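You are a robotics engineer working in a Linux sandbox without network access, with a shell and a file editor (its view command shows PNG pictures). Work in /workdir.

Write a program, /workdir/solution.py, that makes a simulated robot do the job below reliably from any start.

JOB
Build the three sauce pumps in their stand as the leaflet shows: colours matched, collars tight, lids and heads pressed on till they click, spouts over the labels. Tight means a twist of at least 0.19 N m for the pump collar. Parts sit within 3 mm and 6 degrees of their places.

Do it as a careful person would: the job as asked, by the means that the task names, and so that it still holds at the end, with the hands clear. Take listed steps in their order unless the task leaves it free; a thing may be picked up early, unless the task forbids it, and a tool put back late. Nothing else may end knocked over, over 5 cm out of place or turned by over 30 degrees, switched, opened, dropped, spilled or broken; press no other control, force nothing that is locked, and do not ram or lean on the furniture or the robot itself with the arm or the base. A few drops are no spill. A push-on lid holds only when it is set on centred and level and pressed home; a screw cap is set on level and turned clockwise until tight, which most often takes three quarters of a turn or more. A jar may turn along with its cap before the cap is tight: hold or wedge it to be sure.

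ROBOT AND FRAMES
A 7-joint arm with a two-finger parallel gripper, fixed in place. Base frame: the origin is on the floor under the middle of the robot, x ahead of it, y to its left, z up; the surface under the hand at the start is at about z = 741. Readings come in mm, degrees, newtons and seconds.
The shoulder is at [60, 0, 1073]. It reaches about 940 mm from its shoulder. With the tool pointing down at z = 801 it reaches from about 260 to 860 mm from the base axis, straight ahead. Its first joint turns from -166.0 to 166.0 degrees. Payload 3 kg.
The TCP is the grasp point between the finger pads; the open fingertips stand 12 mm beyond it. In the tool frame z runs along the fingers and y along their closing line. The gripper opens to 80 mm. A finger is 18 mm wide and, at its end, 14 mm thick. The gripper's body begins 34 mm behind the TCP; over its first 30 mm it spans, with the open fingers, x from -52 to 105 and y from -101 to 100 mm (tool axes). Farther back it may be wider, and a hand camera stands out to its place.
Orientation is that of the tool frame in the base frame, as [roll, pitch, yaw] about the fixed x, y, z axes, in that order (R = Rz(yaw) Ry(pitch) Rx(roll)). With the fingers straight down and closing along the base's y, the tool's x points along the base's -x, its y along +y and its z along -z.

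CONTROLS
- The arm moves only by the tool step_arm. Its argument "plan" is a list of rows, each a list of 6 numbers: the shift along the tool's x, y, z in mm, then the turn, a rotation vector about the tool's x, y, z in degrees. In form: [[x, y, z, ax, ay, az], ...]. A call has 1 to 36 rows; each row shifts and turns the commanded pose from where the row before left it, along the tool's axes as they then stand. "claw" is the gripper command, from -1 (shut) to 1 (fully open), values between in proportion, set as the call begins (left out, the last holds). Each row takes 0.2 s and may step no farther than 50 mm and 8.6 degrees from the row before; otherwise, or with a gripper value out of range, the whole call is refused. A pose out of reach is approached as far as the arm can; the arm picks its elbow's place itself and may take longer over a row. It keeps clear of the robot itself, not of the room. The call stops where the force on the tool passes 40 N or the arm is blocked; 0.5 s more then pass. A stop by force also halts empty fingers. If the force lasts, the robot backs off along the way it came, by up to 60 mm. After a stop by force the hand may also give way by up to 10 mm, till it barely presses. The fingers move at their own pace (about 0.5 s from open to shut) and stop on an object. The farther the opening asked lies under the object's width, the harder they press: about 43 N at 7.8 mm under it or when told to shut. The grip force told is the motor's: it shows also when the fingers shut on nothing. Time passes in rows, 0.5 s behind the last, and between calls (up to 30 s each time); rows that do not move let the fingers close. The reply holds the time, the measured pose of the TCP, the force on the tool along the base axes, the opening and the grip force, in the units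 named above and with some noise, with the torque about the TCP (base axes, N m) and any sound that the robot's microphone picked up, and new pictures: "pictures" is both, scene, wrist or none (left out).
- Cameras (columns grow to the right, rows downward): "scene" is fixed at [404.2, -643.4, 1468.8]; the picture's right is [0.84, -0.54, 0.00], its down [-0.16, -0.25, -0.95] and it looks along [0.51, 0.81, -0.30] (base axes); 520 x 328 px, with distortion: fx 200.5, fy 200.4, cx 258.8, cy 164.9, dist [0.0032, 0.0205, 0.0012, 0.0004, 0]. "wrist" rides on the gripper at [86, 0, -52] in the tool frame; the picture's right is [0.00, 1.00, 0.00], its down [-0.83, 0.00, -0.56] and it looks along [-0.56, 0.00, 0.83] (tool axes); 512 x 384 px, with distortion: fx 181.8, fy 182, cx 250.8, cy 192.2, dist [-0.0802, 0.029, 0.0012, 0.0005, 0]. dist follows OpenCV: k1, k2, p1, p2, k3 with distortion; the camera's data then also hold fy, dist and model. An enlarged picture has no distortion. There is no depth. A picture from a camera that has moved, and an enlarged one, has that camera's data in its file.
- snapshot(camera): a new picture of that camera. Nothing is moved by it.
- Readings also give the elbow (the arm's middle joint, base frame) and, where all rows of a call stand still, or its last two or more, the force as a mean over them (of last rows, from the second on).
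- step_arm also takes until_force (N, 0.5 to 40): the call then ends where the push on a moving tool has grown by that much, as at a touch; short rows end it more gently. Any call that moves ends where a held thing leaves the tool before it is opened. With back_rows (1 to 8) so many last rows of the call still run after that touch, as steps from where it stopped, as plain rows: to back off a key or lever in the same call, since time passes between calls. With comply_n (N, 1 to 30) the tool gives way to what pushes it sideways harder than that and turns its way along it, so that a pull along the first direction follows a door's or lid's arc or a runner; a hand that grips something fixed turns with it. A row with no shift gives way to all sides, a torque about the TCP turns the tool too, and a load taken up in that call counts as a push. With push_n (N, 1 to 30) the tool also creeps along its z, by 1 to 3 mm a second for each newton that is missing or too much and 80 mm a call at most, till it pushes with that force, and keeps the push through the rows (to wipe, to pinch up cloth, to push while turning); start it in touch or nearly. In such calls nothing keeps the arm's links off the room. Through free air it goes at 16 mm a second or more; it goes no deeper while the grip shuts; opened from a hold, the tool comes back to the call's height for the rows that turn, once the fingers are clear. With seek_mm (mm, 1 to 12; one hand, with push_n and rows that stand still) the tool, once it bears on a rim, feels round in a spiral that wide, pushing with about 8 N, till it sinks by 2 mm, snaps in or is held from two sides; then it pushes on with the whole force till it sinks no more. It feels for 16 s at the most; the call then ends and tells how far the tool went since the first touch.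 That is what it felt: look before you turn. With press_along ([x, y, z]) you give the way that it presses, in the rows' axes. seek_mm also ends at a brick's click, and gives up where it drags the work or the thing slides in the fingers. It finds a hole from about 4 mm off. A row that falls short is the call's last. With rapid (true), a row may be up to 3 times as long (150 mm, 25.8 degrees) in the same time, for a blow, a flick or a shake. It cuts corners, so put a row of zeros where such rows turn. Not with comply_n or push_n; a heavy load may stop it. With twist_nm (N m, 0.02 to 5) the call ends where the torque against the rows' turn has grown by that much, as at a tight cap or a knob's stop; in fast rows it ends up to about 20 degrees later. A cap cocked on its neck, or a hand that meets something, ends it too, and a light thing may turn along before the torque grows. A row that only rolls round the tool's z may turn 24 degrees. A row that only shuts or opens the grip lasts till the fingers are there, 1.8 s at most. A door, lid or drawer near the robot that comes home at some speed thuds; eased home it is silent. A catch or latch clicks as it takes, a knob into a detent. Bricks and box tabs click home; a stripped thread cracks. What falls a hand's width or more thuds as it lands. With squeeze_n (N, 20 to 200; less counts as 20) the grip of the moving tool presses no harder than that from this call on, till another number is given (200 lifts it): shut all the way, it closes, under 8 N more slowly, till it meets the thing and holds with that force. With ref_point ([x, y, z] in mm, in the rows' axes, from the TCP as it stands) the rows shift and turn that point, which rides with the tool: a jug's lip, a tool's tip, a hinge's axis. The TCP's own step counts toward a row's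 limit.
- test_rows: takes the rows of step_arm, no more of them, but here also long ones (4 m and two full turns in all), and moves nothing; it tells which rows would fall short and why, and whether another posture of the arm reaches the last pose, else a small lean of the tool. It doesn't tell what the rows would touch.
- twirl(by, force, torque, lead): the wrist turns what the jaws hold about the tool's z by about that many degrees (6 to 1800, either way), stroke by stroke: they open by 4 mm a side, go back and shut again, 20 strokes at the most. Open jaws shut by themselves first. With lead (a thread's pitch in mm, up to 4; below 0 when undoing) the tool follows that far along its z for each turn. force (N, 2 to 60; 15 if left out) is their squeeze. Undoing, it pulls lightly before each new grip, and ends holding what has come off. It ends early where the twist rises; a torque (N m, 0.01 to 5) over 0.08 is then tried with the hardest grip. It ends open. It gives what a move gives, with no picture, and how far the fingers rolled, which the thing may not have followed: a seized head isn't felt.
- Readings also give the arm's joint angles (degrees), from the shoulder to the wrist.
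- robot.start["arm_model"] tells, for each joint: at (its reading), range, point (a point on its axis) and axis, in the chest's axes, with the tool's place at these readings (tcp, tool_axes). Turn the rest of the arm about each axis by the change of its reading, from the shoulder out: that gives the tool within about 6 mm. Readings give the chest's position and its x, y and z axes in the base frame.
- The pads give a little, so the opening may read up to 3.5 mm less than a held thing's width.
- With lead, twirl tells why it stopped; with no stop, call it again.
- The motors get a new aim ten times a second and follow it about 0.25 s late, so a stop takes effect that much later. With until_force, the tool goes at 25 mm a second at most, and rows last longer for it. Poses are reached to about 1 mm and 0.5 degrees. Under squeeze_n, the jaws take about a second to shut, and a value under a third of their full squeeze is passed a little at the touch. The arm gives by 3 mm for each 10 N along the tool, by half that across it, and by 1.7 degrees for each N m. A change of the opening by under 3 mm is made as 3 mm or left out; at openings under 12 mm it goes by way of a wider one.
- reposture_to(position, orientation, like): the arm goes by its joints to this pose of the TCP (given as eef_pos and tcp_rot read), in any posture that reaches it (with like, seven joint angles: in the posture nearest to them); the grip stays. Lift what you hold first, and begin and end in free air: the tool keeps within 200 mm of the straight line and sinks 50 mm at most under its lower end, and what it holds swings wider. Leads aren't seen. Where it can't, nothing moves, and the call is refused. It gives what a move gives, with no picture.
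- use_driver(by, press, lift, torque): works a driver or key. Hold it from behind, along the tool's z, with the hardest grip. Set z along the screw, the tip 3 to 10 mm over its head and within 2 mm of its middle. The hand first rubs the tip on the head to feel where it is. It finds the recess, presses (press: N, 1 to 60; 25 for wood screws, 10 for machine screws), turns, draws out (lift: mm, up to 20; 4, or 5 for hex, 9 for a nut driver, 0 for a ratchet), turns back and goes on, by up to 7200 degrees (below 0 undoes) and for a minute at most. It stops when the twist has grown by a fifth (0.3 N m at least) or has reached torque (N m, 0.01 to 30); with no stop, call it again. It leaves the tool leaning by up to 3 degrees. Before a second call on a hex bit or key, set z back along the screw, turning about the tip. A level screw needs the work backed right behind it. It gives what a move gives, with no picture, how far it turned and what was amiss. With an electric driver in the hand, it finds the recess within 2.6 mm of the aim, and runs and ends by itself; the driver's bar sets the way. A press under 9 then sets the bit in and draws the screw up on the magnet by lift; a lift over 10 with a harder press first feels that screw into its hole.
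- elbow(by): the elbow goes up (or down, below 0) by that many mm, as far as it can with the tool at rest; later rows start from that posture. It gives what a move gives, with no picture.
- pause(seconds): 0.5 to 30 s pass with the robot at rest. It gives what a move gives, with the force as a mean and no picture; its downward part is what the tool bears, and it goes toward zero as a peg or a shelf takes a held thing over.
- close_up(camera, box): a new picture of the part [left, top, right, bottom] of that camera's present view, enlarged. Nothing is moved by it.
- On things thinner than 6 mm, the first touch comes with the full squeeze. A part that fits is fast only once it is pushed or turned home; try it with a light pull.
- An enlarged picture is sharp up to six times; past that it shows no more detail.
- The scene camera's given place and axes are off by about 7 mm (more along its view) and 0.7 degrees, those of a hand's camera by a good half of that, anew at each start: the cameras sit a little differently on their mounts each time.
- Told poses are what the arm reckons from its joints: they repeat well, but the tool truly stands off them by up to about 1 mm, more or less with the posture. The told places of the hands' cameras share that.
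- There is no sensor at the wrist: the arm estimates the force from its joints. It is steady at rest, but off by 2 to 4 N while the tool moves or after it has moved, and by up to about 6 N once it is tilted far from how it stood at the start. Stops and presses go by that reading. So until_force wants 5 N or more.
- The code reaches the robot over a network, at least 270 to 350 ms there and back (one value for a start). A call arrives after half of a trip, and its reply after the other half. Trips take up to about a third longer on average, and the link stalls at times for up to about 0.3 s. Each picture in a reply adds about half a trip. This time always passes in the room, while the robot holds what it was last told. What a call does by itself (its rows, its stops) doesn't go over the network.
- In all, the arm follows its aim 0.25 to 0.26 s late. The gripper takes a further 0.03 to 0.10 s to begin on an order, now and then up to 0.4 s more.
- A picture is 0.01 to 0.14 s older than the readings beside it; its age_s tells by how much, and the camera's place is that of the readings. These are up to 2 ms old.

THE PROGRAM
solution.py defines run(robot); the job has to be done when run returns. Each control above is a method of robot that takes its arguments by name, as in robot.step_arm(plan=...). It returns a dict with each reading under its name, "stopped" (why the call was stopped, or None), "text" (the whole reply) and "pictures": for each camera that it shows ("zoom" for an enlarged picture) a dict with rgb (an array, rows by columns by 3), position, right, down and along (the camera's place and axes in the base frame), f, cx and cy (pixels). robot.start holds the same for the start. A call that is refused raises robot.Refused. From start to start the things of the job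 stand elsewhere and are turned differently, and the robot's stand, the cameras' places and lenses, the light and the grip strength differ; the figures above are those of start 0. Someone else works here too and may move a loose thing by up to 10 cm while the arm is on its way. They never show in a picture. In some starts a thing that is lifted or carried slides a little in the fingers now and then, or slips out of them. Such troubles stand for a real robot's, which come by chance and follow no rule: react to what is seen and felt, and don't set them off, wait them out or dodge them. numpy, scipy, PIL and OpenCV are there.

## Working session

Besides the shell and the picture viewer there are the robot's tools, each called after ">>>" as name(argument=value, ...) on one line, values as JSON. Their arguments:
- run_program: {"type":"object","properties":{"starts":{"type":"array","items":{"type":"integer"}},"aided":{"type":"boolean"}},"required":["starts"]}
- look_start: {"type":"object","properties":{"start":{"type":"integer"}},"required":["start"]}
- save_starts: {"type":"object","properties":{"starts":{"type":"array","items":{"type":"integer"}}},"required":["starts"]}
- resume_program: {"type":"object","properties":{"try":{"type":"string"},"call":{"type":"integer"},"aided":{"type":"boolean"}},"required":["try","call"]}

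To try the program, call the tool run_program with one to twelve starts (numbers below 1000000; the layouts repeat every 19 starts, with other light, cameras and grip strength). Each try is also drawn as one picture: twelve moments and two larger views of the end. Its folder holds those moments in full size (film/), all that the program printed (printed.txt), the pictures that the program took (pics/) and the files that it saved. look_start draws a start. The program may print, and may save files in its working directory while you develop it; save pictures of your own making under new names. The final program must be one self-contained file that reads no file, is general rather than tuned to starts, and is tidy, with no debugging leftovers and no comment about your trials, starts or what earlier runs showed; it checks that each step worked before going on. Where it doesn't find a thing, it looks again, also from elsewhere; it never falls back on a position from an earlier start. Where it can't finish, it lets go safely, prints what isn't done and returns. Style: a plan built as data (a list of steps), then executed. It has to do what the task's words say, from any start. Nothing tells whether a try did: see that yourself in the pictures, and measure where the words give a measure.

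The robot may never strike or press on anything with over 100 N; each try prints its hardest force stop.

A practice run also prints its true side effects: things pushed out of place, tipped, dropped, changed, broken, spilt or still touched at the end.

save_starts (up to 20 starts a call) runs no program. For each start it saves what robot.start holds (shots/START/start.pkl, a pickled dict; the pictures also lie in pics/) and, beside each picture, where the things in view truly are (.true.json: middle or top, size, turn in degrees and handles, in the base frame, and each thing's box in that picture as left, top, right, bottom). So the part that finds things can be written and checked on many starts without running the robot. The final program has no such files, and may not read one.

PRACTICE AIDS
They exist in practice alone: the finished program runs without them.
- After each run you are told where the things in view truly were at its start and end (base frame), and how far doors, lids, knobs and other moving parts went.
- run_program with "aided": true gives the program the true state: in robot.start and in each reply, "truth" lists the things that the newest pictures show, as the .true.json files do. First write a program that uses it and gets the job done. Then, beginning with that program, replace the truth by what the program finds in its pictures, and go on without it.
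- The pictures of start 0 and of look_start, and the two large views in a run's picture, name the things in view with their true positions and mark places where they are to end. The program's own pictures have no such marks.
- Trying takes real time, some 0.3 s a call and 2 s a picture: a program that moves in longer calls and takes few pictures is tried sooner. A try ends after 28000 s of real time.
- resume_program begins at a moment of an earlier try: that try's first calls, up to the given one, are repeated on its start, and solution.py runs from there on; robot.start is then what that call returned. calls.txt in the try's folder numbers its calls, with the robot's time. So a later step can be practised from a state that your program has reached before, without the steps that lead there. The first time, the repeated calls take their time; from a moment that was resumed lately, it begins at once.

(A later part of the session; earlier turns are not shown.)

```bash
cd /workdir/dev; cat src/70_scout.py; cat rep2.sh; cat mk.sh
```

```text
# ---------------------------------------------------------------- looking round

SURVEY_HEIGHT = 1000.0
FAIR, CLEAR, CERTAIN = 0.35, 0.62, 0.8
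TUMBLED = (6, 6, 6, 12, 12, 12)

# How far a built-in part may be off its pump: in all, and along and about the axes.
PLAY = {"barrel": (1.5, 0.7, 0.7, 0.3, 0, 0, 0), "plunger": (2, 0.5, 0.5, 0.3, 0.7, 0.7, 0),
        "collar": (3, 0.5, 0.5, 3, 0.3, 0.3, 0), "head": (4, 1, 1, 0.5, 0, 0, 6)}


def slips_of(part):
    """Ways in which a part may have moved in the fingers, the smallest first."""
    ways = itertools.product((0, 2, -2), (0, 5, -5, 10, 15, 21), (0, 10, -10, 20, -20, 32, -32),
                             (0, 8, -8) if part.kind == "head" else [0])
    return [pose((0, aside, slide), (0, swing, spin)) for aside, slide, swing, spin in sorted(ways, key=np.linalg.norm)
            if not (aside and (slide or swing))]


class Scout:
    """Takes the camera round and keeps the scene up to date."""

    def __init__(self, arm, scene, planner):
        self.arm, self.scene, self.planner = arm, scene, planner

    def travel(self, goal, **options):
        self.arm.straighten()
        self.arm.move(*self.planner.route(goal), **options)

    def seek_stand(self):
        """Looks for the stand from here, and then ever farther to both sides."""
        arm, first = self.arm, self.arm.polar(self.arm.aim)[1]
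        if self.scene.find_stand(arm.wide):
            return
        for distance, angle in itertools.product((570, 440), (0, 33, -33, -66, 66, 99, -99)):
            self.travel(arm.from_polar(distance, np.clip(first + angle, -150, 150), SURVEY_HEIGHT + 10))
            if self.scene.find_stand(arm.look()):
                return
        raise Setback("the stand is nowhere to be seen")

    def tour(self, aside=0.0):
        """Looks at the table from six places."""
        middle = bearing(self.scene.stand.centre() - self.arm.shoulder) + aside
        for distance, angle in ((390, -32), (390, 0), (390, 32), (640, 28), (640, 0), (640, -28)):
            self.travel(self.arm.from_polar(distance, middle + angle, SURVEY_HEIGHT), claw=1)
            yield self.arm.look()

    def ring_points(self, index):
        return apply(self.scene.stand.pose, 44 * RING + (RING_PITCH * (index - 1), 0, 47))

    def calibrate(self):
        """Looks at the stand from many sides, which tells how the camera sits and how high the table is."""
        arm, stand, wide, close = self.arm, self.scene.stand, [], []
        for view in self.tour():
            wide.append(view)
            close.append(arm.close_up(np.vstack([self.ring_points(0), self.ring_points(2)])))
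        arm.lens.balance(wide)
        fit(stand, wide, (8, 8, 8, 0, 0, 2), reach=12, mount_freedom=(4, 4, 4, 0.5, 0.5, 0.5))
        distance, angle, table = arm.polar(stand.pose)[:3]
        for aside, height, wrist, lean in ((-5, 210, 0, 20), (5, 210, 0, -20), (0, 155, 0, 0), (0, 210, 180, 0)):
            self.travel(arm.from_polar(distance - 30, angle + aside, table + height, wrist, lean))
            wide.append(arm.look())
            close += [arm.close_up(self.ring_points(index)) for index in range(3)]
        fit(stand, wide, (5, 5, 5, 0, 0, 2), reach=10, mount_freedom=(4, 4, 8, 0.5, 0.5, 0.5))
        for _ in range(2):
            support = fit(stand, close, (2, 2, 2, 0, 0, 1), reach=2, mount_freedom=(2, 2, 3, 0.5, 0.5, 0.5))
        log("calibrated", support, arm.lens.mount[:3, 3], turn_of(arm.lens.mount), stand.pose[:3, 3], bearing(stand.pose[:, 0]))  #DBG
        if support < 0.6:
            arm.lens.mount = np.eye(4)
            raise Setback("the pictures of the stand don't agree")
        self.scene.table = stand.pose[2, 3]
        return wide

    def survey(self):
        """Finds the stand, the table and everything on it."""
        scene = self.scene
        self.seek_stand()
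        views = self.calibrate()
        scene.find_table_top(views)
        scene.find_leaflet(views)
        for aside in (None, 12, -12):
            missing = [thing for thing in scene.racks + scene.parts if thing.pose is None]
            if any(thing in scene.parts for thing in missing):
                views += list(self.tour(aside)) if aside else []
                scene.find(missing, views, scene.whole_table())
        for part in scene.parts:
            if part.pose is not None and part.quality < CLEAR:
                part.lose()
                with suppress(Setback):
                    self.search(part)

    def refresh(self):
        """Looks whether the loose things near the hand are still there, and follows those that have moved."""
        scene, view, moved = self.scene, self.arm.look(), []
        for thing in scene.others(scene.stand, scene.leaflet, self.arm.held):
            others, trial = scene.others(thing), copy.copy(thing)
            if thing.pump or length((thing.centre() - view.tool[:3, 3])[:2]) > 220:
                continue
            if view.shows(thing.shell()[::4], others).mean() < 0.6:
                continue
            if match(trial, [view], free_on_table(thing), others) < FAIR:
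                before = thing.pose
                if scene.find([thing], [view], scene.grid(thing.centre(), (125, 125))):
                    moved.append(thing)
                log("doubt", thing, before[:3, 3], thing.pose[:3, 3], thing.quality)  #DBG
        return moved

    def confirm(self, part):
        """Takes a close look at a loose part and tells whether it is about where it was taken to be; else it is lost."""
        view, trial, rated = self.arm.close_up(part.shell(), 18), copy.copy(part), []
        for reach in (6, 1):
            trial.pose = part.pose
            rated.append((match(trial, [view], free_on_table(part), self.scene.others(part), reach), trial.pose))
        quality, best = best_of(rated)
        if quality > FAIR:
            part.pose = best
        else:
            part.lose()
        return part.pose is not None

    def verify(self, part, views, guesses, freedom=None):
        """Takes close looks at the best of these guesses; gives their qualities and poses."""
        trial, verdicts = copy.copy(part), []
        for quality, trial.pose in self.scene.rate(part, views, guesses, freedom):
            known = any(length((trial.pose - other)[:3, 2:].T * [[40], [1]]).max() < 6 for _, other in verdicts)
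            if quality > 0.25 and len(verdicts) < (2 if best_of(verdicts)[0] > CERTAIN else 5) and not known:
                close, others = self.arm.close_up(trial.shell(), 18), self.scene.others(part)
                near, play = [close, *views[-3:]], freedom or free_on_table(trial)
                fit(trial, near, play, others)
                if trial.fallen():
                    polish(trial, near, play, others)
                sharp = fit(trial, [close], (1, 1, 0, 0, 0, 0), others, 1) * coloured(trial, near, others)
                verdicts.append((sharp * right_end_up(trial, close) * self.scene.credit(part, trial.pose), trial.pose))
                log("verify", quality, verdicts[-1][0], trial.centre(), tilt_of(trial.pose))  #DBG
        return verdicts

    def look_at(self, place, farther=0, aside=0):
        """A view of a place from over it, or from so much farther out and so many degrees aside."""
        distance, angle = self.arm.polar(pose(place))[:2]
        self.travel(self.arm.from_polar(np.clip(distance, 400, 690) + farther, angle + aside, self.scene.table + 230), claw=1)
        return self.arm.look()

    def search_near(self, part, place):
        """Looks for a part round a place from three sides: standing on either end, then lying, then leaning."""
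        scene, spec, views, verdicts = self.scene, SPECS[part.kind], [], []
        grid = scene.grid(place, (190, 190))
        for farther, aside in ((0, 0), (-60, 11), (-60, -11)):
            views.append(self.look_at(place, farther, aside))
            guesses = scene.guesses(part, views, grid, roundness(views, grid, RIMS.get(part.kind, ())), 8)
            verdicts += self.verify(part, views, guesses + [at @ turned_about(part.middle, (0, 180, 0)) for at in guesses])
            if best_of(verdicts)[0] > CERTAIN:
                break
        else:
            guesses = scene.guesses_fallen(part, views, scene.grid(place, (240, 240), 5), 5)
            guesses += [raised(self.planner.seat(part.kind, sauce), height)
                        for sauce in SAUCES for height in (0, spec.narrows - spec.seat)]
            guesses = [guess for _, guess in scene.rate(part, views, guesses, TUMBLED)[:30]]
            views.append(self.look_at(apply(guesses[0], part.middle), 40))
            verdicts += self.verify(part, views, [settled(part, guess, scene.table) for guess in guesses])
            if best_of(verdicts)[0] < CERTAIN:
                verdicts += [(0.9 * quality, at) for quality, at in self.verify(part, views, guesses, TUMBLED)]
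        quality, best = best_of(verdicts)
        part.pose = best if quality > 0.5 else None
        return part.pose is not None

    def search(self, part):
        """Looks for a lost part round its last known place, and then all over the table: after each miss
        from other places and farther out."""
        scene = self.scene
        if part.last is not None and self.search_near(part, part.last):
            return
        views, grid = list(self.tour((0, 12, -12)[scene.misses % 3])), scene.whole_table()
        guesses = scene.guesses(part, views, grid, roundness(views, grid, RIMS.get(part.kind, ())), 8)
        fallen = scene.guesses_fallen(part, views, scene.whole_table(6), 8)
        rated = scene.rate(part, views, guesses) + scene.rate(part, views, fallen, TUMBLED)
        places = np.reshape([apply(at, part.middle) for _, at in rated], (-1, 3))
        likely = peaks(places, np.array([quality for quality, _ in rated]) - 0.15, 120, 3)
        if not any(self.search_near(part, place) for place in places[likely]):
            scene.misses += 1
            raise Setback(f"the {part} is nowhere to be seen")

    def measure_grip(self, view):
        """Finds how the held part sits in the fingers, which may press a lid oval; tells whether it is seen there."""
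        arm, trial, rated = self.arm, copy.copy(self.arm.held), []
        squashes = (1, 0.975, 0.95, 0.93) if trial.kind == "lid" else [1]
        for slip in slips_of(trial):
            start = slip @ arm.grip
            for squash in squashes:
                shape = inverse(start) @ np.diag([1, squash, 1, 1]) @ start
                trial.pose = view.tool @ start @ shape
                quality = fit(trial, [view], (3, 2, 4, 2, 5, 8 * (trial.kind == "head")), axes=view.tool[:3, :3])
                quality *= min(1, 0.45 + coloured(trial, [view], ()))
                grip = inverse(view.tool) @ trial.pose @ inverse(shape)
                rated.append((quality - 0.01 * min(12, shift_between(grip, arm.grip, trial)), quality, grip))
            _, quality, grip = max(rated, key=lambda entry: entry[0])
            if quality > 0.88:
                break
        log("grip", len(rated), quality, grip[:3, 3], (grip - arm.grip)[:3, 3], turn_of(grip @ inverse(arm.grip)))  #DBG
        self.last = len(rated), quality  #DBG
        if quality > SURE:
            arm.held.pose, arm.grip = view.tool @ grip, grip
        return quality > SURE

    def seated(self, part, sauce):
        """Takes a close look at a part that was put into its pump and tells whether it sits right."""
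        points = part.shell()
        view = self.arm.close_up(points[points[:, 2] > points[:, 2].max() - 50], 25)
        quality = fit(part, [view], (3, 3, 4, 2, 2, 0), self.scene.others(part))
        log("seat", quality, (part.pose - self.planner.seat(part.kind, sauce))[:3, 3], tilt_of(part.pose))  #DBG
        snap("seat", view)  #DBG
        if quality < FAIR:
            part.lose()
        return quality >= FAIR and self.planner.sits(part, sauce)

    def spout_error(self, head):
        """Takes a close look at a built-in head and tells how far its spout is turned anticlockwise off the label."""
        view = self.arm.close_up(apply(head.pose, 55 * RING + 15 * UP))
        guesses = [head.pose @ pose(turn=spin * UP) for spin in range(0, 360, 6)]
        quality, best = self.scene.rate(head, [view], guesses, (2, 2, 1, 0, 0, 5))[0]
        log("spout", quality, bearing((inverse(self.scene.stand.pose) @ best)[:, 0]))  #DBG
        if quality < SURE:
            raise Setback(f"the {head} is not on its pump")
        head.pose = best
        snap("spout", view)  #DBG
        return bearing((inverse(self.scene.stand.pose) @ best)[:, 0])

    def measure_pump(self, sauce, view):
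        """Fits a pump to a close view, first as a whole by its widest part; tells whether it is seen."""
        scene = self.scene
        parts = [part for part in scene.parts if part.pump == sauce]
        widest = parts[:2][-1] if parts else scene.stand
        trial = copy.copy(widest)
        quality = fit(trial, [view], (4, 4, 1, 0, 0, 0) if parts else (4, 4, 0, 0, 0, 0.3), scene.others(widest), 5)
        log("pump", widest, quality, (trial.pose - widest.pose)[:3, 3], trial.pose[2, 3] - scene.table)  #DBG
        if quality < SURE:
            return False
        rise, widest.pose = (trial.pose - widest.pose)[2, 3], trial.pose
        for part in (part for part in parts if part is not widest):
            part.pose = pose((*widest.pose[:2, 3], part.pose[2, 3] + rise), bearing(part.pose[:, 0]) * UP)
        for part in parts[2:]:
            trial, (reach, *freedom) = copy.copy(part), PLAY[part.kind]
            quality = fit(trial, [view], freedom, scene.others(part), reach)
            if quality > 0: log("pump", part, quality, (trial.pose - part.pose)[:3, 3], trial.pose[2, 3] - scene.table, tilt_of(trial.pose))  #DBG
            if quality > SURE:
                part.pose = trial.pose
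        return True


for d in /workdir/runs/$1_*; do echo "== $(basename $d)"; awk '/STEP/{s=$4" "$5} (/PRINT/&&!/Not done|Setback: the held/){n=$1; $1=""; $2=""; sub(/Setback: /,""); sub(/ +/,""); if ($0==last) c++; else { if (c>1) printf "x%d", c; c=1; if (s!=ls) printf "\n  %s: ", s; else printf "; "; printf "%d %s", n, substr($0,1,62)}; last=$0; ls=s} END{if (c>1) printf "x%d", c; print ""}' $d/log.txt | sed -E 's/(the )?(tomato|mustard|barbecue) (jar|lid|head)/\3/g; s/there is no room to grip/NOROOM/g; s/needs a new grip/regrip/g; s/FAULT drop/DROP/g' | grep -v '^$'; done
cd /workdir; cat dev/src/*.py > solution.py
if [ "$1" = final ]; then cat dev/src/[1-8]*.py | grep -v '#DBG' > solution.py; fi
python3 -m pyflakes solution.py 2>/dev/null; python3 -c "import solution"; rm -rf __pycache__; wc -l solution.py
```

```bash
cd /workdir/dev; cat src/60_plan.py
```

```text
# ---------------------------------------------------------------- finding room

# For each kind of part: the height of its foot above the table when it is held over the pump for a look, when
# it comes to the narrowest passage and when it is in; how far above its seat it may stop; what it goes onto.
Spec = namedtuple("Spec", "hover narrows seat slack onto")
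SPECS = {
    "jar": Spec(72, 47, 6, 4, "stand"),
    "lid": Spec(129, 101, 95, 3.7, "jar"),
    "barrel": Spec(138, 67, 16, 12, "lid"),
    "plunger": Spec(147, 129, 72, 6, "barrel"),
    "collar": Spec(201, 134, 108, 10, "plunger"),
    "head": Spec(192, 165.5, 155, 9, "plunger"),
}
KINDS = list(SPECS)

# A place to grip a part, in its frame: the width there, the fingers' opening round it, the point between the pads,
# the axis along which they close, whether it is the same all round the part, and how far the fingers draw the
# part toward the base as they close.
Pinch = namedtuple("Pinch", "width opening point line round draw", defaults=[Y, True, 0])

# A standing part is taken by the first of its pinches; the others serve where it has fallen or is hard to get at.
PINCHES = {
    "jar": [Pinch(4, 28, (0, 35, 82)), *(Pinch(75, 80, (0, 0, height)) for height in (87, 47, 8)),
            Pinch(4, 80, (0, 36, 92), draw=32)],
    "lid": [Pinch(31, 48, (0, 0, 23.5)), Pinch(10, 28, (32, 0, 5), Z), Pinch(4, 28, (0, 39, 0))],
    "barrel": [Pinch(31, 48, (0, 0, 111)), Pinch(23, 34, (0, 0, 78)), Pinch(12, 22, (0, 0, 25))],
    "plunger": [Pinch(12, 28, (0, 0, 75)), Pinch(12, 22, (0, 0, 46)), Pinch(16, 26, (0, 0, 12))],
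    "collar": [Pinch(41, 56, (0, 0, 21)), Pinch(41, 52, (0, 0, 8)), Pinch(25, 36, (12, 0, 12.5), Z)],
    "head": [Pinch(29, 44, (0, 0, 15)), Pinch(29, 40, (0, 0, -2)), Pinch(75, 80, (0, -22.8, 12), Y, False),
             *(Pinch(8, 20, (0, -out, 13.5), line, False) for out in (30, 44) for line in (X, Z))],
}

# From how high, and at which tilts, a part may be let go on the table: first those from which it settles upright.
LETTING_GO = {
    "jar": (6, 0, 90, 106, 78, 180), "lid": (45, 0, 25, 50, 62, 70, 180), "barrel": (6, 90, 106, 78, 180, 0),
    "plunger": (6, 90, 106, 78, 0), "collar": (15, 0, 15, 30, 38, 90, 106, 118, 180),
    "head": (15, 0, 15, 30, 38, 90, 106, 118, 180),
}

# A grasp lists, in the part's frame, the tool's poses and the part's own pose after them, and then how the
# closing pads move the part. One that costs under EASY is upright and roomy.
Grasp = namedtuple("Grasp", "cost pinch way swept squaring")
EASY = 10.5

# How far the hand is planned to lean from a part's axis, and how far it may lean at most.
FAIR_LEAN, MOST_LEAN = 53, 59

# The attitudes of the hand that are considered (the wrist's turn, pitch and roll), and its axes in each.
ATTITUDES = lattice(range(-100, 191, 10), range(-60, 61, 6), range(-42, 43, 6))
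HAND_AXES = Rotation.from_euler("ZYX", ATTITUDES * [1, -1, 1], degrees=True).as_matrix()


def high_enough(part, point):
    """Whether fingers that hold a part at this point stay clear of its seat."""
    return point[2] > PINCHES[part.kind][0].point[2] - 7


def seat_turns(part):
    """The turns about its axis with which a part may sit in its seat."""
    return [pose(turn=angle * UP) for angle in range(0, 360, 360 if part.kind == "head" else 15)]


def lowest(tool, gap, points=np.zeros((0, 3))):
    """The height of the lowest point of the hand and of these points in it."""
    return min(tool[2, 3] + (hand_boxes(gap) * tool[2, :3]).min(1).sum(1).min(),
               apply(tool, points)[:, 2].min(initial=np.inf))


def steep(tool):
    """Whether the hand points down steeply enough to work."""
    return tilt_of(tool) > 180 - MOST_LEAN


def resting(part, turn, spin=0):
    """The pose of a part that is spun about its axis, turned so and touches the table, its middle over the origin."""
    turned = pose(turn=turn) @ pose(turn=spin * UP)
    points = apply(turned, part.points)
    return pose((*-points.mean(0)[:2], -points[:, 2].min())) @ turned


def squared(tool, point, line):
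    """How a part moves when the pads close on it at this point, across its faces that this line pierces."""
    closing = tool[:3, Y]
    return (pose(closing * ((tool[:3, 3] - point) @ closing))
            @ turned_about(point, leaning(line * np.sign(line @ closing), closing)))


def pinched_at(part, pinch, tool):
    """The points and lines, in the base frame, at which the tool, turned so, can take this pinch."""
    spins = [0]
    if pinch.round:
        spin = bearing(tool[:3, Y if pinch.line == Y else X] @ part.pose[:3, :3]) - 90
        spins = [spin, spin + 180] if any(pinch.point[:2]) else [spin]
    for frame in (part.pose @ pose(turn=spin * UP) for spin in spins):
        yield apply(frame, pinch.point), frame[:3, pinch.line]


def past_spout(head, tool, yaw):
    """Holds of a head with the tool so. A spout that is in a finger's way is first swept aside by it,
    the finger high enough not to get under it."""
    spout = wrap(bearing(-head.pose[:, 1]) - yaw)
    if not 37 < abs(spout) < 143:
        yield 6 * (abs(spout) > 162) + 2 * (20 < abs(spout) < 150), [tool], head.pose
        return
    for side, swept in () if head.fallen() else ((1, 30), (-1, 150)):
        slope, slant = side / np.tan(np.radians(abs(spout))), np.sin(np.radians(abs(spout)))
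        start = min(22 * slope, 37 * slope) - 4.2 / slant - 12.5
        lean = side * tool[:3, 2] @ heading(yaw)
        way = [pose(side * shift * heading(yaw) + 6 * (lean > 0.35) * UP) @ tool for shift in (start - 8 * abs(lean), 21)]
        yield 12 + 30 * max(0, lean), way + [tool], head.pose @ pose(turn=(np.sign(spout) * swept - spout) * UP)


class Planner:
    """Chooses grasps and ways that keep the hand clear of everything else. It avoids the poses of grasps that
    have failed, and the shunned places, where putting something down has failed."""

    def __init__(self, arm, scene):
        self.arm, self.scene, self.failed, self.shunned = arm, scene, [], []

    def ceiling(self):
        """A height above everything that stands on the table."""
        tops = [part.shell()[:, 2].max() for part in self.scene.others(self.arm.held, self.scene.leaflet)]
        return max([self.scene.table + 120, *tops]) + 14

    def clearance(self, tools, gap, obstacles):
        """The least distance of the hand and the arm's wrist from these points at these poses, up to 25."""
        room, boxes = 25.0, hand_boxes(gap)
        for tool in tools:
            back = inverse(tool)
            local, inward = apply(back, obstacles), heading(bearing(apply(back, self.arm.shoulder)))
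            wrist = local[local[:, 2] < -130] - 88 * inward + 207 * UP
            wrist = np.maximum(np.hypot(wrist @ inward, wrist[:, 2]) - 52,
                               np.abs(wrist @ [-inward[1], inward[0], 0] - 36) - 94)
            local = local[(np.abs(local - [25, 0, -130]) < [110, 130, 170]).all(1)]
            room = min(wrist.min(initial=room), box_distance(boxes[:, 0], boxes[:, 1], local[:, None]).min(initial=room))
        return room

    def seat(self, kind, sauce):
        """Where a part of this kind belongs in this sauce's pump."""
        return self.scene.stand.pose @ pose((RING_PITCH * (SAUCES.index(sauce) - 1), 0, SPECS[kind].seat))

    def sits(self, part, sauce):
        """Whether a part stands in its seat, level and low enough."""
        offset = (part.pose - self.seat(part.kind, sauce))[:3, 3]
        return length(offset[:2]) < 8 and offset[2] < (10 if part.kind == "collar" else 2.5) and tilt_of(part.pose) < 5

    def attitudes(self, part, pinch, direct):
        """Attitudes of the hand that suit a pinch, as rows of cost, yaw, pitch and roll. For a fallen part,
        those are cheaper from which it can be turned farther toward upright."""
        across, rank = pinch.round and pinch.line == Y, PINCHES[part.kind].index(pinch)
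        away, guide = bearing(part.centre() - self.arm.shoulder), Z if across else pinch.line
        if part.fallen() or not across:
            away += (bearing(part.pose[:, guide]) - away + 5) % 10 - 5
        axes = (pose(turn=-away * UP) @ part.pose)[:3, :3].T @ HAND_AXES
        slant, skew = np.degrees(np.arccos(np.clip([axes[:, Z, Z], np.abs(axes[:, guide, Y])], -1, 1)))
        swing, skew = np.abs(bearing(axes[:, Z, [Z, X]].T)), 90 - skew if across else skew
        wrist, pitch, roll = ATTITUDES.T
        lean, by_wall = np.abs(pitch) + np.abs(roll), part.kind == "jar" and pinch.width < 5
        if part.fallen():
            cost = 0.3 * lean + 0.7 * skew + 0.5 * (slant - 25) * (slant > FAIR_LEAN) + 2 * rank + 6 * by_wall
            usable = (skew < (4 if pinch.opening == 80 else 12.5)) & (roll % 12 == 0)
        else:
            cost = lean + 5 * (lean > 0) + 0.7 * skew * (not by_wall) + (40 + rank) * (rank > 0)
            usable = swing < 4 if by_wall else (skew < 12.5) & (swing < 43)
        usable &= slant < (FAIR_LEAN if direct else 181)
        return np.c_[cost + np.abs(wrist) / 40, away + wrist, pitch, roll][usable].tolist()

    def fitted_round(self, part, pinch, tool):
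        """The tool, which stands at a pinch, drawn back till it is clear of the table and of the part itself;
        None if the pads would then miss the part."""
        point, tip = tool[:3, 3], tool[2, 3] - np.abs(tool[2, :3]) @ [9, pinch.opening / 2 + 14, 12]
        if pinch is PINCHES[part.kind][0] and not part.fallen():
            floor = part.pose[2, 3] + {"lid": 11.5, "barrel": 99}.get(part.kind, 2)
            inward = unit((part.centre() - point) * [1, 1, 0])
            if part.kind == "jar" and tool[:3, Z] @ inward < -0.07:
                return None
            return raised(tool, max(0, floor - tip))
        tool, boxes = raised(tool, max(0, self.scene.table + 1.5 - tip)), hand_boxes(pinch.opening)
        while np.abs(apply(inverse(tool), point)).max() < 9:
            points = apply(inverse(tool), part.shell())
            if not any(((points > low - 0.7) & (points < high + 0.7)).all(1).any() for low, high in boxes):
                return tool
            tool = pose(1.5 * unit(UP - tool[:3, Z])) @ tool
        return None

    def holds(self, part, direct):
        """Ways to take a part, cheapest first, each as its attitude's cost and a grasp in the base frame;
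        if direct, only those with which it may be put in."""
        pinches = [pinch for pinch in PINCHES[part.kind] if not direct or pinch.round and high_enough(part, pinch.point)]
        options = [(attitude, pinch) for pinch in pinches for attitude in self.attitudes(part, pinch, direct)]
        for (cost, *angles), pinch in sorted(options):
            for point, line in pinched_at(part, pinch, aimed((0, 0, 0), *angles)):
                tool = aimed(point, *angles)
                tool[:3, 3] += tool[:3, Y] * pinch.draw * np.sign(tool[:3, Y] @ (self.arm.shoulder - point))
                if not self.arm.reaches(raised(tool, 5)) or lowest(tool, pinch.opening) < self.scene.table - 12:
                    continue
                tool = self.fitted_round(part, pinch, tool)
                if tool is None:
                    continue
                ways = past_spout(part, tool, angles[0]) if pinch is PINCHES["head"][0] else [(0, [tool], part.pose)]
                for extra, way, swept in ways:
                    yield cost, Grasp(cost + extra, pinch, way, swept, squared(tool, point, line))

    def outlook(self, part, stage):
        """The things round a part once so many kinds of parts are in the stand."""
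        kinds = KINDS[:stage]
        things = [thing for thing in self.scene.others(part) if thing.kind not in kinds or thing.pump]
        return things + [Thing(kind, sauce, self.seat(kind, sauce)) for kind in kinds for sauce in SAUCES
                         if not self.scene.fitted(kind, sauce)]

    def grasp(self, part, seat=None, limit=np.inf, stage=0, least_room=4.0):
        """The cheapest grasp of a part under a limit, or None; with a seat, one that can put it in there."""
        obstacles, back, best = self.scene.cloud(self.outlook(part, stage), part.centre(), 360), inverse(part.pose), None
        for least, (cost, pinch, way, swept, squaring) in self.holds(part, seat is not None):
            if least >= limit:
                break
            if lowest(way[-1], pinch.opening) < self.scene.table + 0.5:
                continue
            cost += 0.5 * max(0, *(232 - self.arm.stretch(raised(way[0], lift)) for lift in (0, 50, 100)))
            cost += 8 * sum(length((tool - way[0])[:3].T * [[60], [60], [60], [1]]).max() < 15 for tool in self.failed)
            wanted = max(least_room, 20 - np.sqrt(10 * max(0, limit - cost)))
            if cost >= limit or self.clearance(way, pinch.opening, obstacles[::19]) < wanted:
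                continue
            end = squaring @ swept
            offset = inverse(end) @ way[-1]
            if seat is not None and not (steep(offset) and any(self.arm.reaches(raised(seat @ turn @ offset, 30))
                                                               for turn in seat_turns(part))):
                continue
            above = [raised(way[-1], 50), way[0] @ pose(-50 * UP), self.vantage(way[0])]
            room, stays = self.clearance(way + above, pinch.opening, obstacles), shift_between(part.pose, end, part) < 6
            if room >= wanted and all(map(self.arm.reaches, way)) and (stays or room_round(part, end, obstacles) > 4):
                limit = cost + 0.1 * max(0, 20 - room) ** 2
                best = Grasp(limit, pinch, [back @ tool for tool in way], back @ swept, inverse(swept) @ end)
                self.room = room  #DBG
        return best

    def best_grasp(self, part, seat):
        """A good grasp that can put the part in; else a fair one to move it; else any at all, however narrow."""
        return self.grasp(part, seat, 50) or self.grasp(part, limit=80) or self.grasp(part, least_room=0.5)

    def blocker(self, part):
        """A loose neighbour that has to be moved before this part can be gripped, or None."""
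        near = [other for other in self.scene.others(part) if other.kind in ("jar", "lid", "collar", "head") and not other.pump]
        near = sorted(near, key=lambda other: room_round(part, part.pose, other.shell()) + length(other.centre() - part.centre()))
        poses, blocker = [other.pose for other in near], None
        for other in [None, *near[:3]]:
            if other:
                other.pose = None
            if self.grasp(part, least_room=2):
                blocker = other
                break
        for other, at in zip(near, poses):
            other.pose = at
        return blocker

    def trouble(self, part, stage, direct=True):
        """The cost of gripping a part at a stage: so as to put it in directly, or in any way."""
        seat = self.seat(part.kind, part.sauce or SAUCES[1]) if direct else None
        grasp = part.pose is not None and self.grasp(part, seat, 80, stage)
        return grasp.cost if grasp else 200 - stage

    def gain_by_waiting(self, part):
        """How much easier a part is to grip once the others of its kind are in the stand."""
        turn = KINDS.index(part.kind)
        return self.trouble(part, turn) - self.trouble(part, turn + 1)

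    def stage_to_move(self, part):
        """The stage before which a part is best set aside, if the pumps would hem it in; else None."""
        turn = KINDS.index(part.kind)
        in_turn = self.trouble(part, turn)
        if in_turn < 20 or part.kind not in ("collar", "head"):
            return None
        cost, stage = min((self.trouble(part, stage, False) - stage, stage) for stage in range(turn + 1))
        return stage if cost < in_turn - 20 else None

    def spots(self, part, grip):
        """Poses in which a part held like this can be let go on the table, each with the pose that it then takes."""
        scene, gap = self.scene, self.arm.loose_gap()
        hinge = unit(grip[Y if abs(grip[Y, Z]) < 0.7 else X, :3] * [1, 1, 0])
        places = scene.whole_table(25).reshape(-1, 3)
        distance = length((places - self.arm.shoulder)[:, :2])
        places = places[scene.on_table(places, 60) & (distance > 380) & (distance < 740)]
        taken = np.vstack([scene.cloud(scene.others(part), scene.stand.centre(), 2000), *self.shunned])
        room = cKDTree(taken[:, :2]).query(places[:, :2])[0]
        scores = (room > 50) * (np.minimum(room, 130) - 0.03 * length(places - scene.stand.centre()))
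        fall, *tilts = LETTING_GO[part.kind]
        tilts = dict.fromkeys(wrap(side * tilt) for tilt in tilts for side in (1, -1))
        for tilt, place in itertools.product(tilts, places[peaks(places, scores, 50, 20)]):
            held, quarters = resting(part, tilt * hinge), int(tilt / 75)
            lift = max(0, 1 - lowest(held @ inverse(grip), gap))
            if lift > fall or not steep(held @ inverse(grip)):
                continue
            obstacles = scene.cloud(scene.others(part), place, 360)
            rest = settled(part, resting(part, 90 * quarters * hinge, quarters % 2 * (bearing(hinge) % 180 - 90)), 0)
            held, frames = raised(held, lift), [pose(place, angle * UP) for angle in range(0, 360, 20)]
            for frame in sorted(frames, key=lambda frame: abs(self.arm.polar(frame @ held @ inverse(grip))[3])):
                tools = [raised(frame @ held @ inverse(grip), height) for height in (0, 60, 120)]
                if (all(map(self.arm.reaches, tools)) and room_round(part, frame @ rest, obstacles) > 15
                        and self.clearance(tools, gap, obstacles) > 12):
                    yield frame @ held, frame @ rest

    def free_spot(self, part, grip, seat):
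        """The first of the spots from which the part can be put in with ease, else the one where it is gripped best."""
        held, best, least = part.pose, None, np.inf
        for spot in itertools.islice(self.spots(part, grip), 150):
            part.pose = spot[1]
            grasp = self.grasp(part, limit=least)
            if part.fallen():
                easy = grasp and grasp.cost < EASY + 15 and high_enough(part, grasp.pinch.point)
            else:
                easy = all(self.grasp(part, seat, EASY, stage) for stage in (0, len(KINDS)))
            part.pose = held
            if easy:
                return spot
            if grasp:
                best, least = spot, grasp.cost - 1
        if not best:
            raise Setback(f"there is no room to put the {part} down")
        return best

    def vantage(self, tool):
        """The pose from which the hand comes in to this one, above everything."""
        rise = max(40.0, self.ceiling() - lowest(tool, 60))
        return self.arm.within_reach(tool @ pose(rise / min(tool[2, 2], -0.6) * UP))

    def deliveries(self, part, grip, seat, turns=None):
        """The turns of the seat with which a part that is held like this can be put in, the best first."""
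        obstacles = self.scene.cloud([thing for thing in self.scene.others(part)
                                      if not thing.pump or length((thing.pose - seat)[:2, 3]) > 15], seat[:3, 3], 400)
        spec, options = SPECS[part.kind], []
        for turn in turns or seat_turns(part):
            tools = [raised(seat @ turn @ inverse(grip), height) for height in (0, spec.hover - spec.seat)]
            if high_enough(part, inverse(grip)[:, 3]) and steep(tools[0]) and all(map(self.arm.reaches, tools)):
                room, wrist = self.clearance(tools, self.arm.loose_gap(), obstacles), self.arm.polar(tools[0])[3]
                cost = 0.1 * max(0, 20 - room) ** 2 + abs(wrist) / 28 + abs(wrist - self.arm.polar(self.arm.aim)[3]) / 40
                options += [(cost, turn)] * bool(room > 2)
        return [turn for _, turn in sorted(options, key=lambda option: option[0])]

    def route(self, goal):
        """Poses that lead to the goal: straight up, round the base above everything, and straight down."""
        arm, held, ceiling = self.arm, self.arm.held, self.ceiling()
        load = apply(arm.grip, held.points[::3]) if held else np.zeros((0, 3))
        start, end = arm.polar(arm.aim), arm.polar(goal)
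        board = self.scene.leaflet
        obstacles = np.zeros((0, 3)) if board.pose is None else apply(board.pose, board.points[::5])
        count = int(max(length((goal - arm.aim)[:3, 3]) / 42, abs((end - start)[[1, 3]].sum()) / 7.5,
                        length(turn_of(inverse(arm.aim) @ goal)) / 7.5)) + 1
        routes = []
        for inward in (0, 60, 120, 200):
            poses = []
            for share in np.linspace(0, 1, count + 1 + inward // 30):
                place = start + share * (end - start)
                place[0] -= min(inward * abs(np.sin(np.pi * share)) ** 0.5, max(0, place[0] - 400))
                tool = arm.from_polar(*place)
                poses.append(arm.within_reach(raised(tool, max(0, ceiling - lowest(tool, arm.gap, load)))))
            room = self.clearance(poses, arm.gap, obstacles)
            if held:
                room = min(room, *(room_round(held, tool @ arm.grip, obstacles) for tool in poses))
            routes.append((room - inward / 100, poses + [goal]))
            if room > 20:
                break
        return best_of(routes)[1]
```

```bash
cd /workdir; ls runs | tail -12; d=$(ls -d runs/029_*10*); awk '$1>=790 && $1<=870' $d/log.txt | cut -c1-200 | head -90
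```

```text
027_start2
027_start4
027_start6
027_start9
028_start6
029_start1
029_start10
029_start12
029_start16
029_start2
029_start4
029_start9
 790 verify 0.37 0.29 [654.9 358.5 769.0] 90.15
 791 verify 0.37 0.27 [655.0 358.5 768.9] 89.85
 792 verify 0.36 0.28 [655.3 358.7 768.9] 89.92
 793 verify 0.64 0.41 [658.8 350.1 799.9] 107.83
 794 verify 0.62 0.67 [654.6 355.2 792.4] 106.64
 795 verify 0.61 0.67 [650.7 355.9 781.9] 82.14
 796 verify 0.60 0.69 [647.2 342.4 810.6] 82.13
 797 verify 0.59 0.62 [686.4 421.2 771.7] 82.76
 797 grasp 37.63 9.65 1 [687.0 29.9 811.8 -28.0 5.6 10.6]
 800 confirm True [634.6 344.3 809.0] [-0.2 2.3] 82.13
 802 confirm False
 808 verify 0.29 0.21 [515.2 195.4 760.7] 180.00
 813 verify 0.40 0.28 [654.8 361.0 768.9] 90.16
 814 verify 0.40 0.25 [654.5 373.3 768.9] 89.75
 815 verify 0.37 0.25 [654.2 381.2 768.9] 90.01
 816 verify 0.34 0.16 [662.9 345.7 768.5] 140.51
 817 verify 0.34 0.25 [656.1 343.6 769.0] 89.57
 818 verify 0.57 0.42 [658.8 353.9 798.8] 106.79
 819 verify 0.57 0.55 [657.0 370.8 769.9] 74.41
 820 verify 0.57 0.36 [651.2 344.0 781.0] 82.10
 821 verify 0.56 0.67 [652.7 351.9 805.3] 105.51
 822 verify 0.48 0.40 [649.3 381.9 785.2] 97.92
 822 grasp 88.56 3.13 1 [693.5 30.6 806.4 -13.1 2.7 11.7]
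 825 confirm True [665.0 355.8 808.6] [0.76 0.14] 105.51
 827 confirm False
 828 PRINT Setback: the collar doesn't stay in place
 832 verify 0.26 0.05 [667.5 335.3 760.7] 0.00
 835 verify 0.28 0.26 [511.2 202.6 760.7] 180.00
 840 verify 0.42 0.30 [655.5 359.7 769.0] 89.65
 841 verify 0.39 0.27 [654.8 360.8 769.0] 90.56
 842 verify 0.39 0.13 [708.4 413.2 769.2] 89.91
 843 verify 0.36 0.22 [654.5 376.4 769.0] 90.16
 844 verify 0.36 0.28 [656.8 357.4 769.2] 90.08
 845 verify 0.65 0.64 [650.9 353.6 780.1] 82.47
 846 verify 0.64 0.62 [651.4 344.8 778.4] 82.48
 847 verify 0.62 0.69 [650.6 365.0 779.6] 82.48
 848 verify 0.61 0.46 [653.2 354.8 801.5] 105.29
 849 verify 0.54 0.54 [654.2 358.6 793.9] 74.60
 849 PRINT Setback: there is no room to grip the collar
 859 verify 0.41 0.31 [661.3 338.3 769.0] 89.67
 860 verify 0.40 0.17 [653.5 346.4 769.0] 90.30
 861 verify 0.38 0.25 [655.1 363.1 768.9] 89.96
 862 verify 0.37 0.11 [706.7 410.8 769.0] 90.11
 863 verify 0.36 0.25 [656.7 358.3 769.1] 89.79
 864 verify 0.62 0.67 [654.2 355.8 798.3] 105.08
 865 verify 0.61 0.68 [653.6 352.5 804.0] 105.10
 866 verify 0.60 0.63 [649.4 350.5 793.8] 84.24
 867 verify 0.58 0.68 [653.7 352.1 804.4] 105.09
 868 verify 0.55 0.68 [653.6 351.6 805.1] 105.11
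 868 grasp 100.43 1.96 1 [694.6 30.6 805.0 -13.1 2.7 11.7]
```

```bash
cd /workdir; d=runs/029_start10; ls $d; grep -n "STEP\|PRINT" $d/log.txt | cut -c1-120 | awk -F: '{print $2":"$3}' | tr '\n' ';' | cut -c1-2500; echo; tail -30 $d/printed.txt | cut -c1-300
```

```text
calls.txt
film
film.png
log.txt
moves.txt
pics
printed.txt
snaps.pkl
solution.py
  39 STEP install tomato jar tomato:;  50 PRINT FAULT drop tomato jar 13 [578.2 395.9 851.0]:;  52 PRINT Setback: the held thing left the tool;  68 STEP install mustard jar mustard:;  86 STEP install barbecue jar barbecue:; 104 STEP install tomato lid tomato:; 123 STEP install mustard lid mustard:; 143 STEP install barbecue lid barbecue:; 154 PRINT FAULT drop barbecue lid 10 [608.7 151.7 881.1]:; 156 PRINT Setback: the held thing left the tool; 199 PRINT Setback: the fingers missed the barbecue lid; 214 PRINT Setback: the fingers missed the barbecue lid; 226 PRINT Setback: the fingers missed the barbecue lid; 276 PRINT Setback: the barbecue lid needs a new grip; 323 PRINT Setback: the barbecue lid needs a new grip; 324 STEP install barbecue lid barbecue:; 348 PRINT Setback: the barbecue lid needs a new grip; 368 STEP install barrel tomato:; 386 STEP install barrel mustard:; 405 STEP install barrel barbecue:; 416 PRINT FAULT drop barrel 3 [347.7 689.9 891.7]:; 418 PRINT Setback: the held thing left the tool; 441 STEP install plunger tomato:; 453 PRINT FAULT drop plunger 12 [564.1 255.6 892.6]:; 455 PRINT Setback: the held thing left the tool; 502 PRINT Setback: the plunger is nowhere to be seen; 524 PRINT Setback: the plunger is nowhere to be seen; 525 PRINT Setback: given up; 526 PRINT Setback: given up; 527 PRINT Setback: given up; 528 STEP install plunger mustard:; 546 STEP install plunger barbecue:; 564 STEP install plunger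 tomato:; 564 PRINT Setback: given up; 565 PRINT Setback: given up; 566 PRINT Setback: given up; 567 PRINT Setback: given up; 568 PRINT Setback: given up; 569 PRINT Setback: given up; 570 STEP install collar mustard:; 581 PRINT FAULT drop collar 9 [563.2 221.5 927.9]:; 583 PRINT Setback: the held thing left the tool; 621 STEP tighten collar mustard:; 684 STEP install collar barbecue:; 828 PRINT Setback: the collar doesn't stay in place; 849 PRINT Setback: there is no room to grip the collar; 898 PRINT Setback: given up; 899 PRINT Setback: given up; 900 PRINT Setback: given up; 901 PRINT Setback: given up; 902 STEP install collar barbecue:; 902 PRINT Setback: given up; 903 PRINT Setback: given up; 904 PRINT Setback: given up; 905 PRINT Setback: given up; 906 PRINT Setback: given up; 907 PRINT Setback: given up; 908 STEP install mustard head mustard:; 926 STEP aim_spout mustard head mustard:; 940 PRINT Not done: install of the tomato plunger; 940 PRINT Not done: install of the tomato collar; 940 PRINT Not done: tighten of the tomato col
```

```bash
cd /workdir/dev; cat src/95_dbg.py src/96_fault.py; cat dbg.py
```

```text
import pickle as _pk, time as _tm, traceback as _tb  #DBG
_S = dict(arm=None, scene=None, calls=0, f=None, snaps=[], truth=None)  #DBG
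def _fmt(x):  #DBG
    if isinstance(x, (float, np.floating)): return f"{x:.2f}"  #DBG
    if isinstance(x, np.ndarray): return "[" + " ".join(f"{v:.2f}" if abs(v) < .995 and np.abs(x).max() < 1.5 else f"{v:.1f}" for v in x.ravel()) + "]"  #DBG
    return str(x)  #DBG
def log(*a):  #DBG
    if _S["f"]: _S["f"].write(f"{_S['calls']:4d} " + " ".join(map(_fmt, a)) + "\n"); _S["f"].flush()  #DBG
def _state():  #DBG
    sc, arm = _S["scene"], _S["arm"]  #DBG
    return dict(call=_S["calls"], tool=arm.tool, aim=arm.aim, gap=arm.gap, mount=arm.lens.mount, grey=arm.lens.grey, table=sc.table, top=sc.top, grip=arm.grip,  #DBG
                held=sc.parts.index(arm.held) if arm.held else None, things=[(None if t.pose is None else t.pose.copy(), t.pump) for t in [sc.stand, sc.leaflet, *sc.racks, *sc.parts]])  #DBG
def snap(tag, view):  #DBG
    if _S["f"]: _S["snaps"].append(dict(_state(), tag=tag, pic=view.call)); _truth()  #DBG
def _truth():  #DBG
    arm = _S["arm"]  #DBG
    for t in _S["truth"] or []:  #DBG
        if length(np.array(t["centre"][:2]) - arm.tool[:2, 3]) < 50 and "stand" not in t["name"]:  #DBG
            log("      true", t["name"], t["centre"][:2], t["foot_top_z"], "yaw", t["yaw"], "tilt", t["tilt"])  #DBG
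class _Robot:  #DBG
    def __init__(s, r): s.r, s.start, s.Refused = r, r.start, r.Refused  #DBG
    def __getattr__(s, name):  #DBG
        def call(**k):  #DBG
            _S["calls"] += 1; r = getattr(s.r, name)(**k)  #DBG
            if r.get("truth"): _S["truth"] = r["truth"]  #DBG
            std = ("clock", "eef_pos", "tcp_rot", "ft_", "finger_gap", "gripper_force", "joint", "elbow", "chest", "mean force", "stops so far")  #DBG
            ex = [l[:110] for l in r["text"].split("\n") if not l.startswith(std) and "as much as was asked" not in l]  #DBG
            if ex and name not in ("snapshot", "close_up"): log("   >", name, ex, r.get("finger_gap"))  #DBG
            if name in ("snapshot", "close_up") and _S["scene"]: _S["snaps"].append(dict(_state(), tag="raw", pic=_S["calls"], truth=r.get("truth")))  #DBG
            if "eef_pos" in r: _S["g"].write(f"{_S['calls']} {name} {len(k.get('plan', []))} { {a: b for a, b in k.items() if a != 'plan'} } {r['clock']} {r['eef_pos']} {r['tcp_rot']} F{r['ft_force']} T{r['ft_torque']} {r['finger_gap']} q{r['joint angles']}\n")  #DBG
            return r  #DBG
        return call  #DBG
_run, _vinit, _binit, _confirm, _survey = run, View.__init__, Builder.__init__, Scout.confirm, Scout.survey  #DBG
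def _v(s, *a): _vinit(s, *a); s.call = _S["calls"]  #DBG
def _b(s, r): _binit(s, r); _S["arm"], _S["scene"] = s.arm, s.scene  #DBG
def _c(s, part):  #DBG
    old = part.pose; ok = _confirm(s, part); log("confirm", ok, *((part.pose[:3, 3], (part.pose - old)[:2, 3], tilt_of(part.pose)) if ok else ())); _truth(); return ok  #DBG
def _sv(s):  #DBG
    _survey(s); log("survey", " ".join(f"{t.kind[0]}{100 * getattr(t, 'quality', 0):.0f}" for t in s.scene.racks + s.scene.parts), s.scene.leaflet.pose is not None)  #DBG
View.__init__, Builder.__init__, Scout.confirm, Scout.survey = _v, _b, _c, _sv  #DBG
def run(robot):  #DBG
    global print  #DBG
    import builtins  #DBG
    _S["f"], _S["g"] = open("log.txt", "w"), open("moves.txt", "w"); t0, c0 = _tm.time(), _tm.process_time()  #DBG
    def print(*a): a[0].startswith(("Setback", "Not")) or builtins.print(*a); log("PRINT", *a)  #DBG
    try: _run(_Robot(robot))  #DBG
    except Exception: print(_tb.format_exc()[-900:])  #DBG
    log("END real", _tm.time() - t0, "cpu", _tm.process_time() - c0); _S["g"].close(); _pk.dump(_S["snaps"], open("snaps.pkl", "wb"))  #DBG
FAULTS = 0  #DBG
_F = dict(rng=None, count={}, which={})  #DBG
_send, _release, _line = Arm.send, Builder.release, Builder.line_up  #DBG
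def _ln(s, part, sauce):  #DBG
    if _F["rng"] is None:  #DBG
        _F["rng"] = np.random.default_rng(int(abs(sum(s.arm.robot.start["eef_pos"])) * 10) + FAULTS); _F["which"] = {k: _F["rng"].integers(3) for k in KINDS}  #DBG
    n = _F["count"][part.kind] = _F["count"].get(part.kind, -1) + 1  #DBG
    _F["armed"] = FAULTS and n == _F["which"][part.kind]  #DBG
    return _line(s, part, sauce)  #DBG
def _sd(s, rows, **k):  #DBG
    if not _F.get("armed"): return _send(s, rows, **k)  #DBG
    _F["armed"] = False; cut = int(_F["rng"].integers(len(rows)))  #DBG
    if cut: _send(s, rows[:cut], **k)  #DBG
    log("PRINT FAULT drop", s.held, cut, s.held.pose[:3, 3])  #DBG
    _send(s, rows[cut:cut + 2], claw=claw_for(s.gap + 12)); _send(s, [[0] * 6], claw=-1)  #DBG
    return "the held thing left the tool"  #DBG
_aim = Builder.insert  #DBG
def _in(s, part, sauce, offset):  #DBG
    return _aim(s, part, sauce, pose(turn=(0, 0, FAULTS and {"tomato": 14, "mustard": -9, "barbecue": 0}[sauce])) @ offset if part.kind == "head" else offset)  #DBG
Arm.send, Builder.line_up, Builder.insert = _sd, _ln, _in  #DBG
_search = Scout.search  #DBG
def _se(s, part):  #DBG
    part.n = getattr(part, "n", 0) + 1; part.m = getattr(part, "m", 0)  #DBG
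    if FAULTS and (part.m >= 2 or part.n > 7): raise Setback("given up")  #DBG
    part.m += 1; _search(s, part); part.m = 0  #DBG
Scout.search = _se  #DBG
from off import *
from PIL import Image
def snaps(run): return pickle.load(open(glob.glob(f'/workdir/runs/{run}/snaps.pkl')[0],'rb'))
def picfile(run,n):
    calls=[int(l.split()[0]) for l in open(f'/workdir/runs/{run}/calls.txt') if l.split()[3] in ('snapshot','close_up')]
    fs=sorted((g for g in glob.glob(f'/workdir/runs/{run}/pics/*.png') if '/000_' not in g),key=lambda g:int(g.split('/')[-1].split('_')[0]))
    return fs[calls.index(n)]
def restore(run,s):
    f=picfile(run,s['pic'])
    p=json.load(open(f[:-3]+'json')); p['rgb']=np.array(Image.open(f).convert('RGB'))
    L=Lens(); L.mount=s['mount']; L.grey=np.float32(s['grey']); v=View(p,s['tool'],s['gap'],L)
    sc=Scene(); sc.table,sc.top=s['table'],s['top']
    for t,(P,pump) in zip([sc.stand,sc.leaflet,*sc.racks,*sc.parts],s['things']): t.pose,t.pump=P,pump
    sc.held=None if s['held'] is None else sc.parts[s['held']]
    return v,sc
def at(run,n):
    S=snaps(run); n=max(s['pic'] for s in S if s['pic']<=n); return restore(run,[s for s in S if s['pic']==n][-1])
if __name__=='__main__':
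    ims=[]
    for a in sys.argv[1:]:
        if '_' in a: run=a; continue
        v,sc=at(run,abs(int(a))); im=draw(v,[t for t in sc.others() if t.kind!='leaflet'] if int(a)>0 else [],sc=1.25)
        cv2.putText(im,f'{run} {a}',(4,16),0,.55,(0,255,255),2); ims.append(im)
    k=min(3,len(ims))
    while len(ims)%k: ims.append(ims[0]*0)
    cv2.imwrite('/workdir/v/a.png',np.vstack([np.hstack(ims[i:i+k]) for i in range(0,len(ims),k)])[...,::-1])
```

```bash
cd /workdir; d=runs/029_start10; awk '$1>=578 && $1<=720' $d/log.txt | grep -v "true\|pump \|>" | cut -c1-130 | head -90; cd dev; python dbg.py 029_start10 -686 -692 -694 -704 -706 -708
```

```text
 578 closed 41.10 [-0.80 0.40 0.00]
 580 grip 1 0.94 [-0.7 0.1 20.8] [-0.47 -0.77 -0.07] [-0.20 -0.08 0.00]
 581 PRINT FAULT drop collar 9 [563.2 221.5 927.9]
 583 PRINT Setback: the held thing left the tool
 587 verify 0.30 0.20 [513.3 145.6 760.7] 0.00
 590 verify 0.40 0.21 [430.3 259.9 760.7] 0.00
 591 verify 0.36 0.17 [430.1 258.2 760.7] 180.00
 594 verify 0.31 0.22 [423.1 255.6 760.7] 180.00
 595 verify 0.28 0.25 [676.5 245.1 760.7] 180.00
 596 verify 0.26 0.25 [422.7 256.0 760.7] 0.00
 599 verify 0.98 0.95 [428.4 246.4 761.0] 0.71
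 600 verify 0.64 0.34 [428.9 247.6 764.8] 164.07
 600 grasp 12.19 9.76 1 [443.0 33.8 769.5 -60.0 -0.0 -0.0]
 602 doubt collar [452.4 237.1 748.2] [512.7 184.2 748.2] 0.46
 602 grasp 0.94 23.92 1 [443.0 33.8 769.5 -20.0 -0.0 -0.0]
 605 confirm True [428.2 246.5 748.5] [0.03 0.01] 0.71
 607 confirm True [428.1 246.4 748.5] [-0.11 -0.05] 0.71
 610 closed 41.40 [-0.40 0.90 0.50]
 612 grip 1 0.91 [0.3 0.2 21.3] [-0.75 0.63 0.07] [-0.03 -0.45 0.00]
 614 grip 1 0.96 [0.2 0.2 21.4] [-0.06 -0.05 0.14] [-0.09 0.21 0.00]
 617 lower 0 0 False [-0.13 -0.16 0.41] [-0.9 1.7 0.3]
 619 lower 0 0 True [0.8 -0.1 10.7] [-1.0 1.8 2.2]
 621 STEP tighten collar mustard
 626 closed 40.90
 632 twist 887.20 [-1.5 2.8 14.1] [-0.18 -0.00 -0.03] -0.03 -0.07
 639 closed 40.70
 645 twist 884.60 [-0.9 0.4 13.6] [0.18 0.01 -0.06] -0.04 0.05
 652 closed 40.00
 658 twist 883.20 [-2.7 -1.8 17.0] [0.08 0.19 0.19] -0.04 0.15
 666 closed 41.10
 681 twist 878.50 [-7.2 -8.9 27.8] [0.22 0.28 0.28 0.48 0.26 0.36 0.37 0.32 0.35 0.27 0.42 0.50] -0.05 0.35
 684 STEP install collar barbecue
 684 grasp 66.40 0.79 1 [488.6 22.2 769.2 -20.0 -8.2 -22.6]
 687 doubt collar [512.7 184.2 748.2] [512.7 184.2 748.2] 0.16
 688 confirm False
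 692 verify 0.27 0.11 [502.7 370.4 760.7] 0.00
 696 verify 0.36 0.11 [502.9 375.4 760.7] 0.00
 697 verify 0.31 0.20 [495.6 352.0 760.7] 180.00
 701 verify 0.32 0.16 [498.0 348.6 760.7] 180.00
 702 verify 0.27 0.14 [503.3 373.2 760.7] 0.00
 706 verify 0.44 0.14 [503.3 338.8 769.2] 90.12
 707 verify 0.39 0.14 [503.4 338.0 769.2] 89.74
 708 verify 0.36 0.12 [509.1 342.0 763.9] 10.53
 709 verify 0.36 0.15 [512.8 340.6 760.8] 179.69
 710 verify 0.35 0.21 [514.9 172.4 768.2] 143.86
 711 verify 0.53 0.55 [511.0 162.2 798.0] 103.28
 712 verify 0.49 0.39 [518.5 179.1 771.9] 69.50
 713 verify 0.48 0.26 [504.6 335.3 769.3] 96.27
 714 verify 0.46 0.63 [513.6 171.0 809.7] 104.47
 715 verify 0.45 0.00 [384.1 63.4 775.4] 91.06
 715 grasp 43.87 10.82 1 [476.8 21.0 807.6 -19.0 -7.8 -22.7]
 718 doubt collar [525.7 171.3 812.8] [525.7 171.3 812.8] 0.15
 719 confirm False
```

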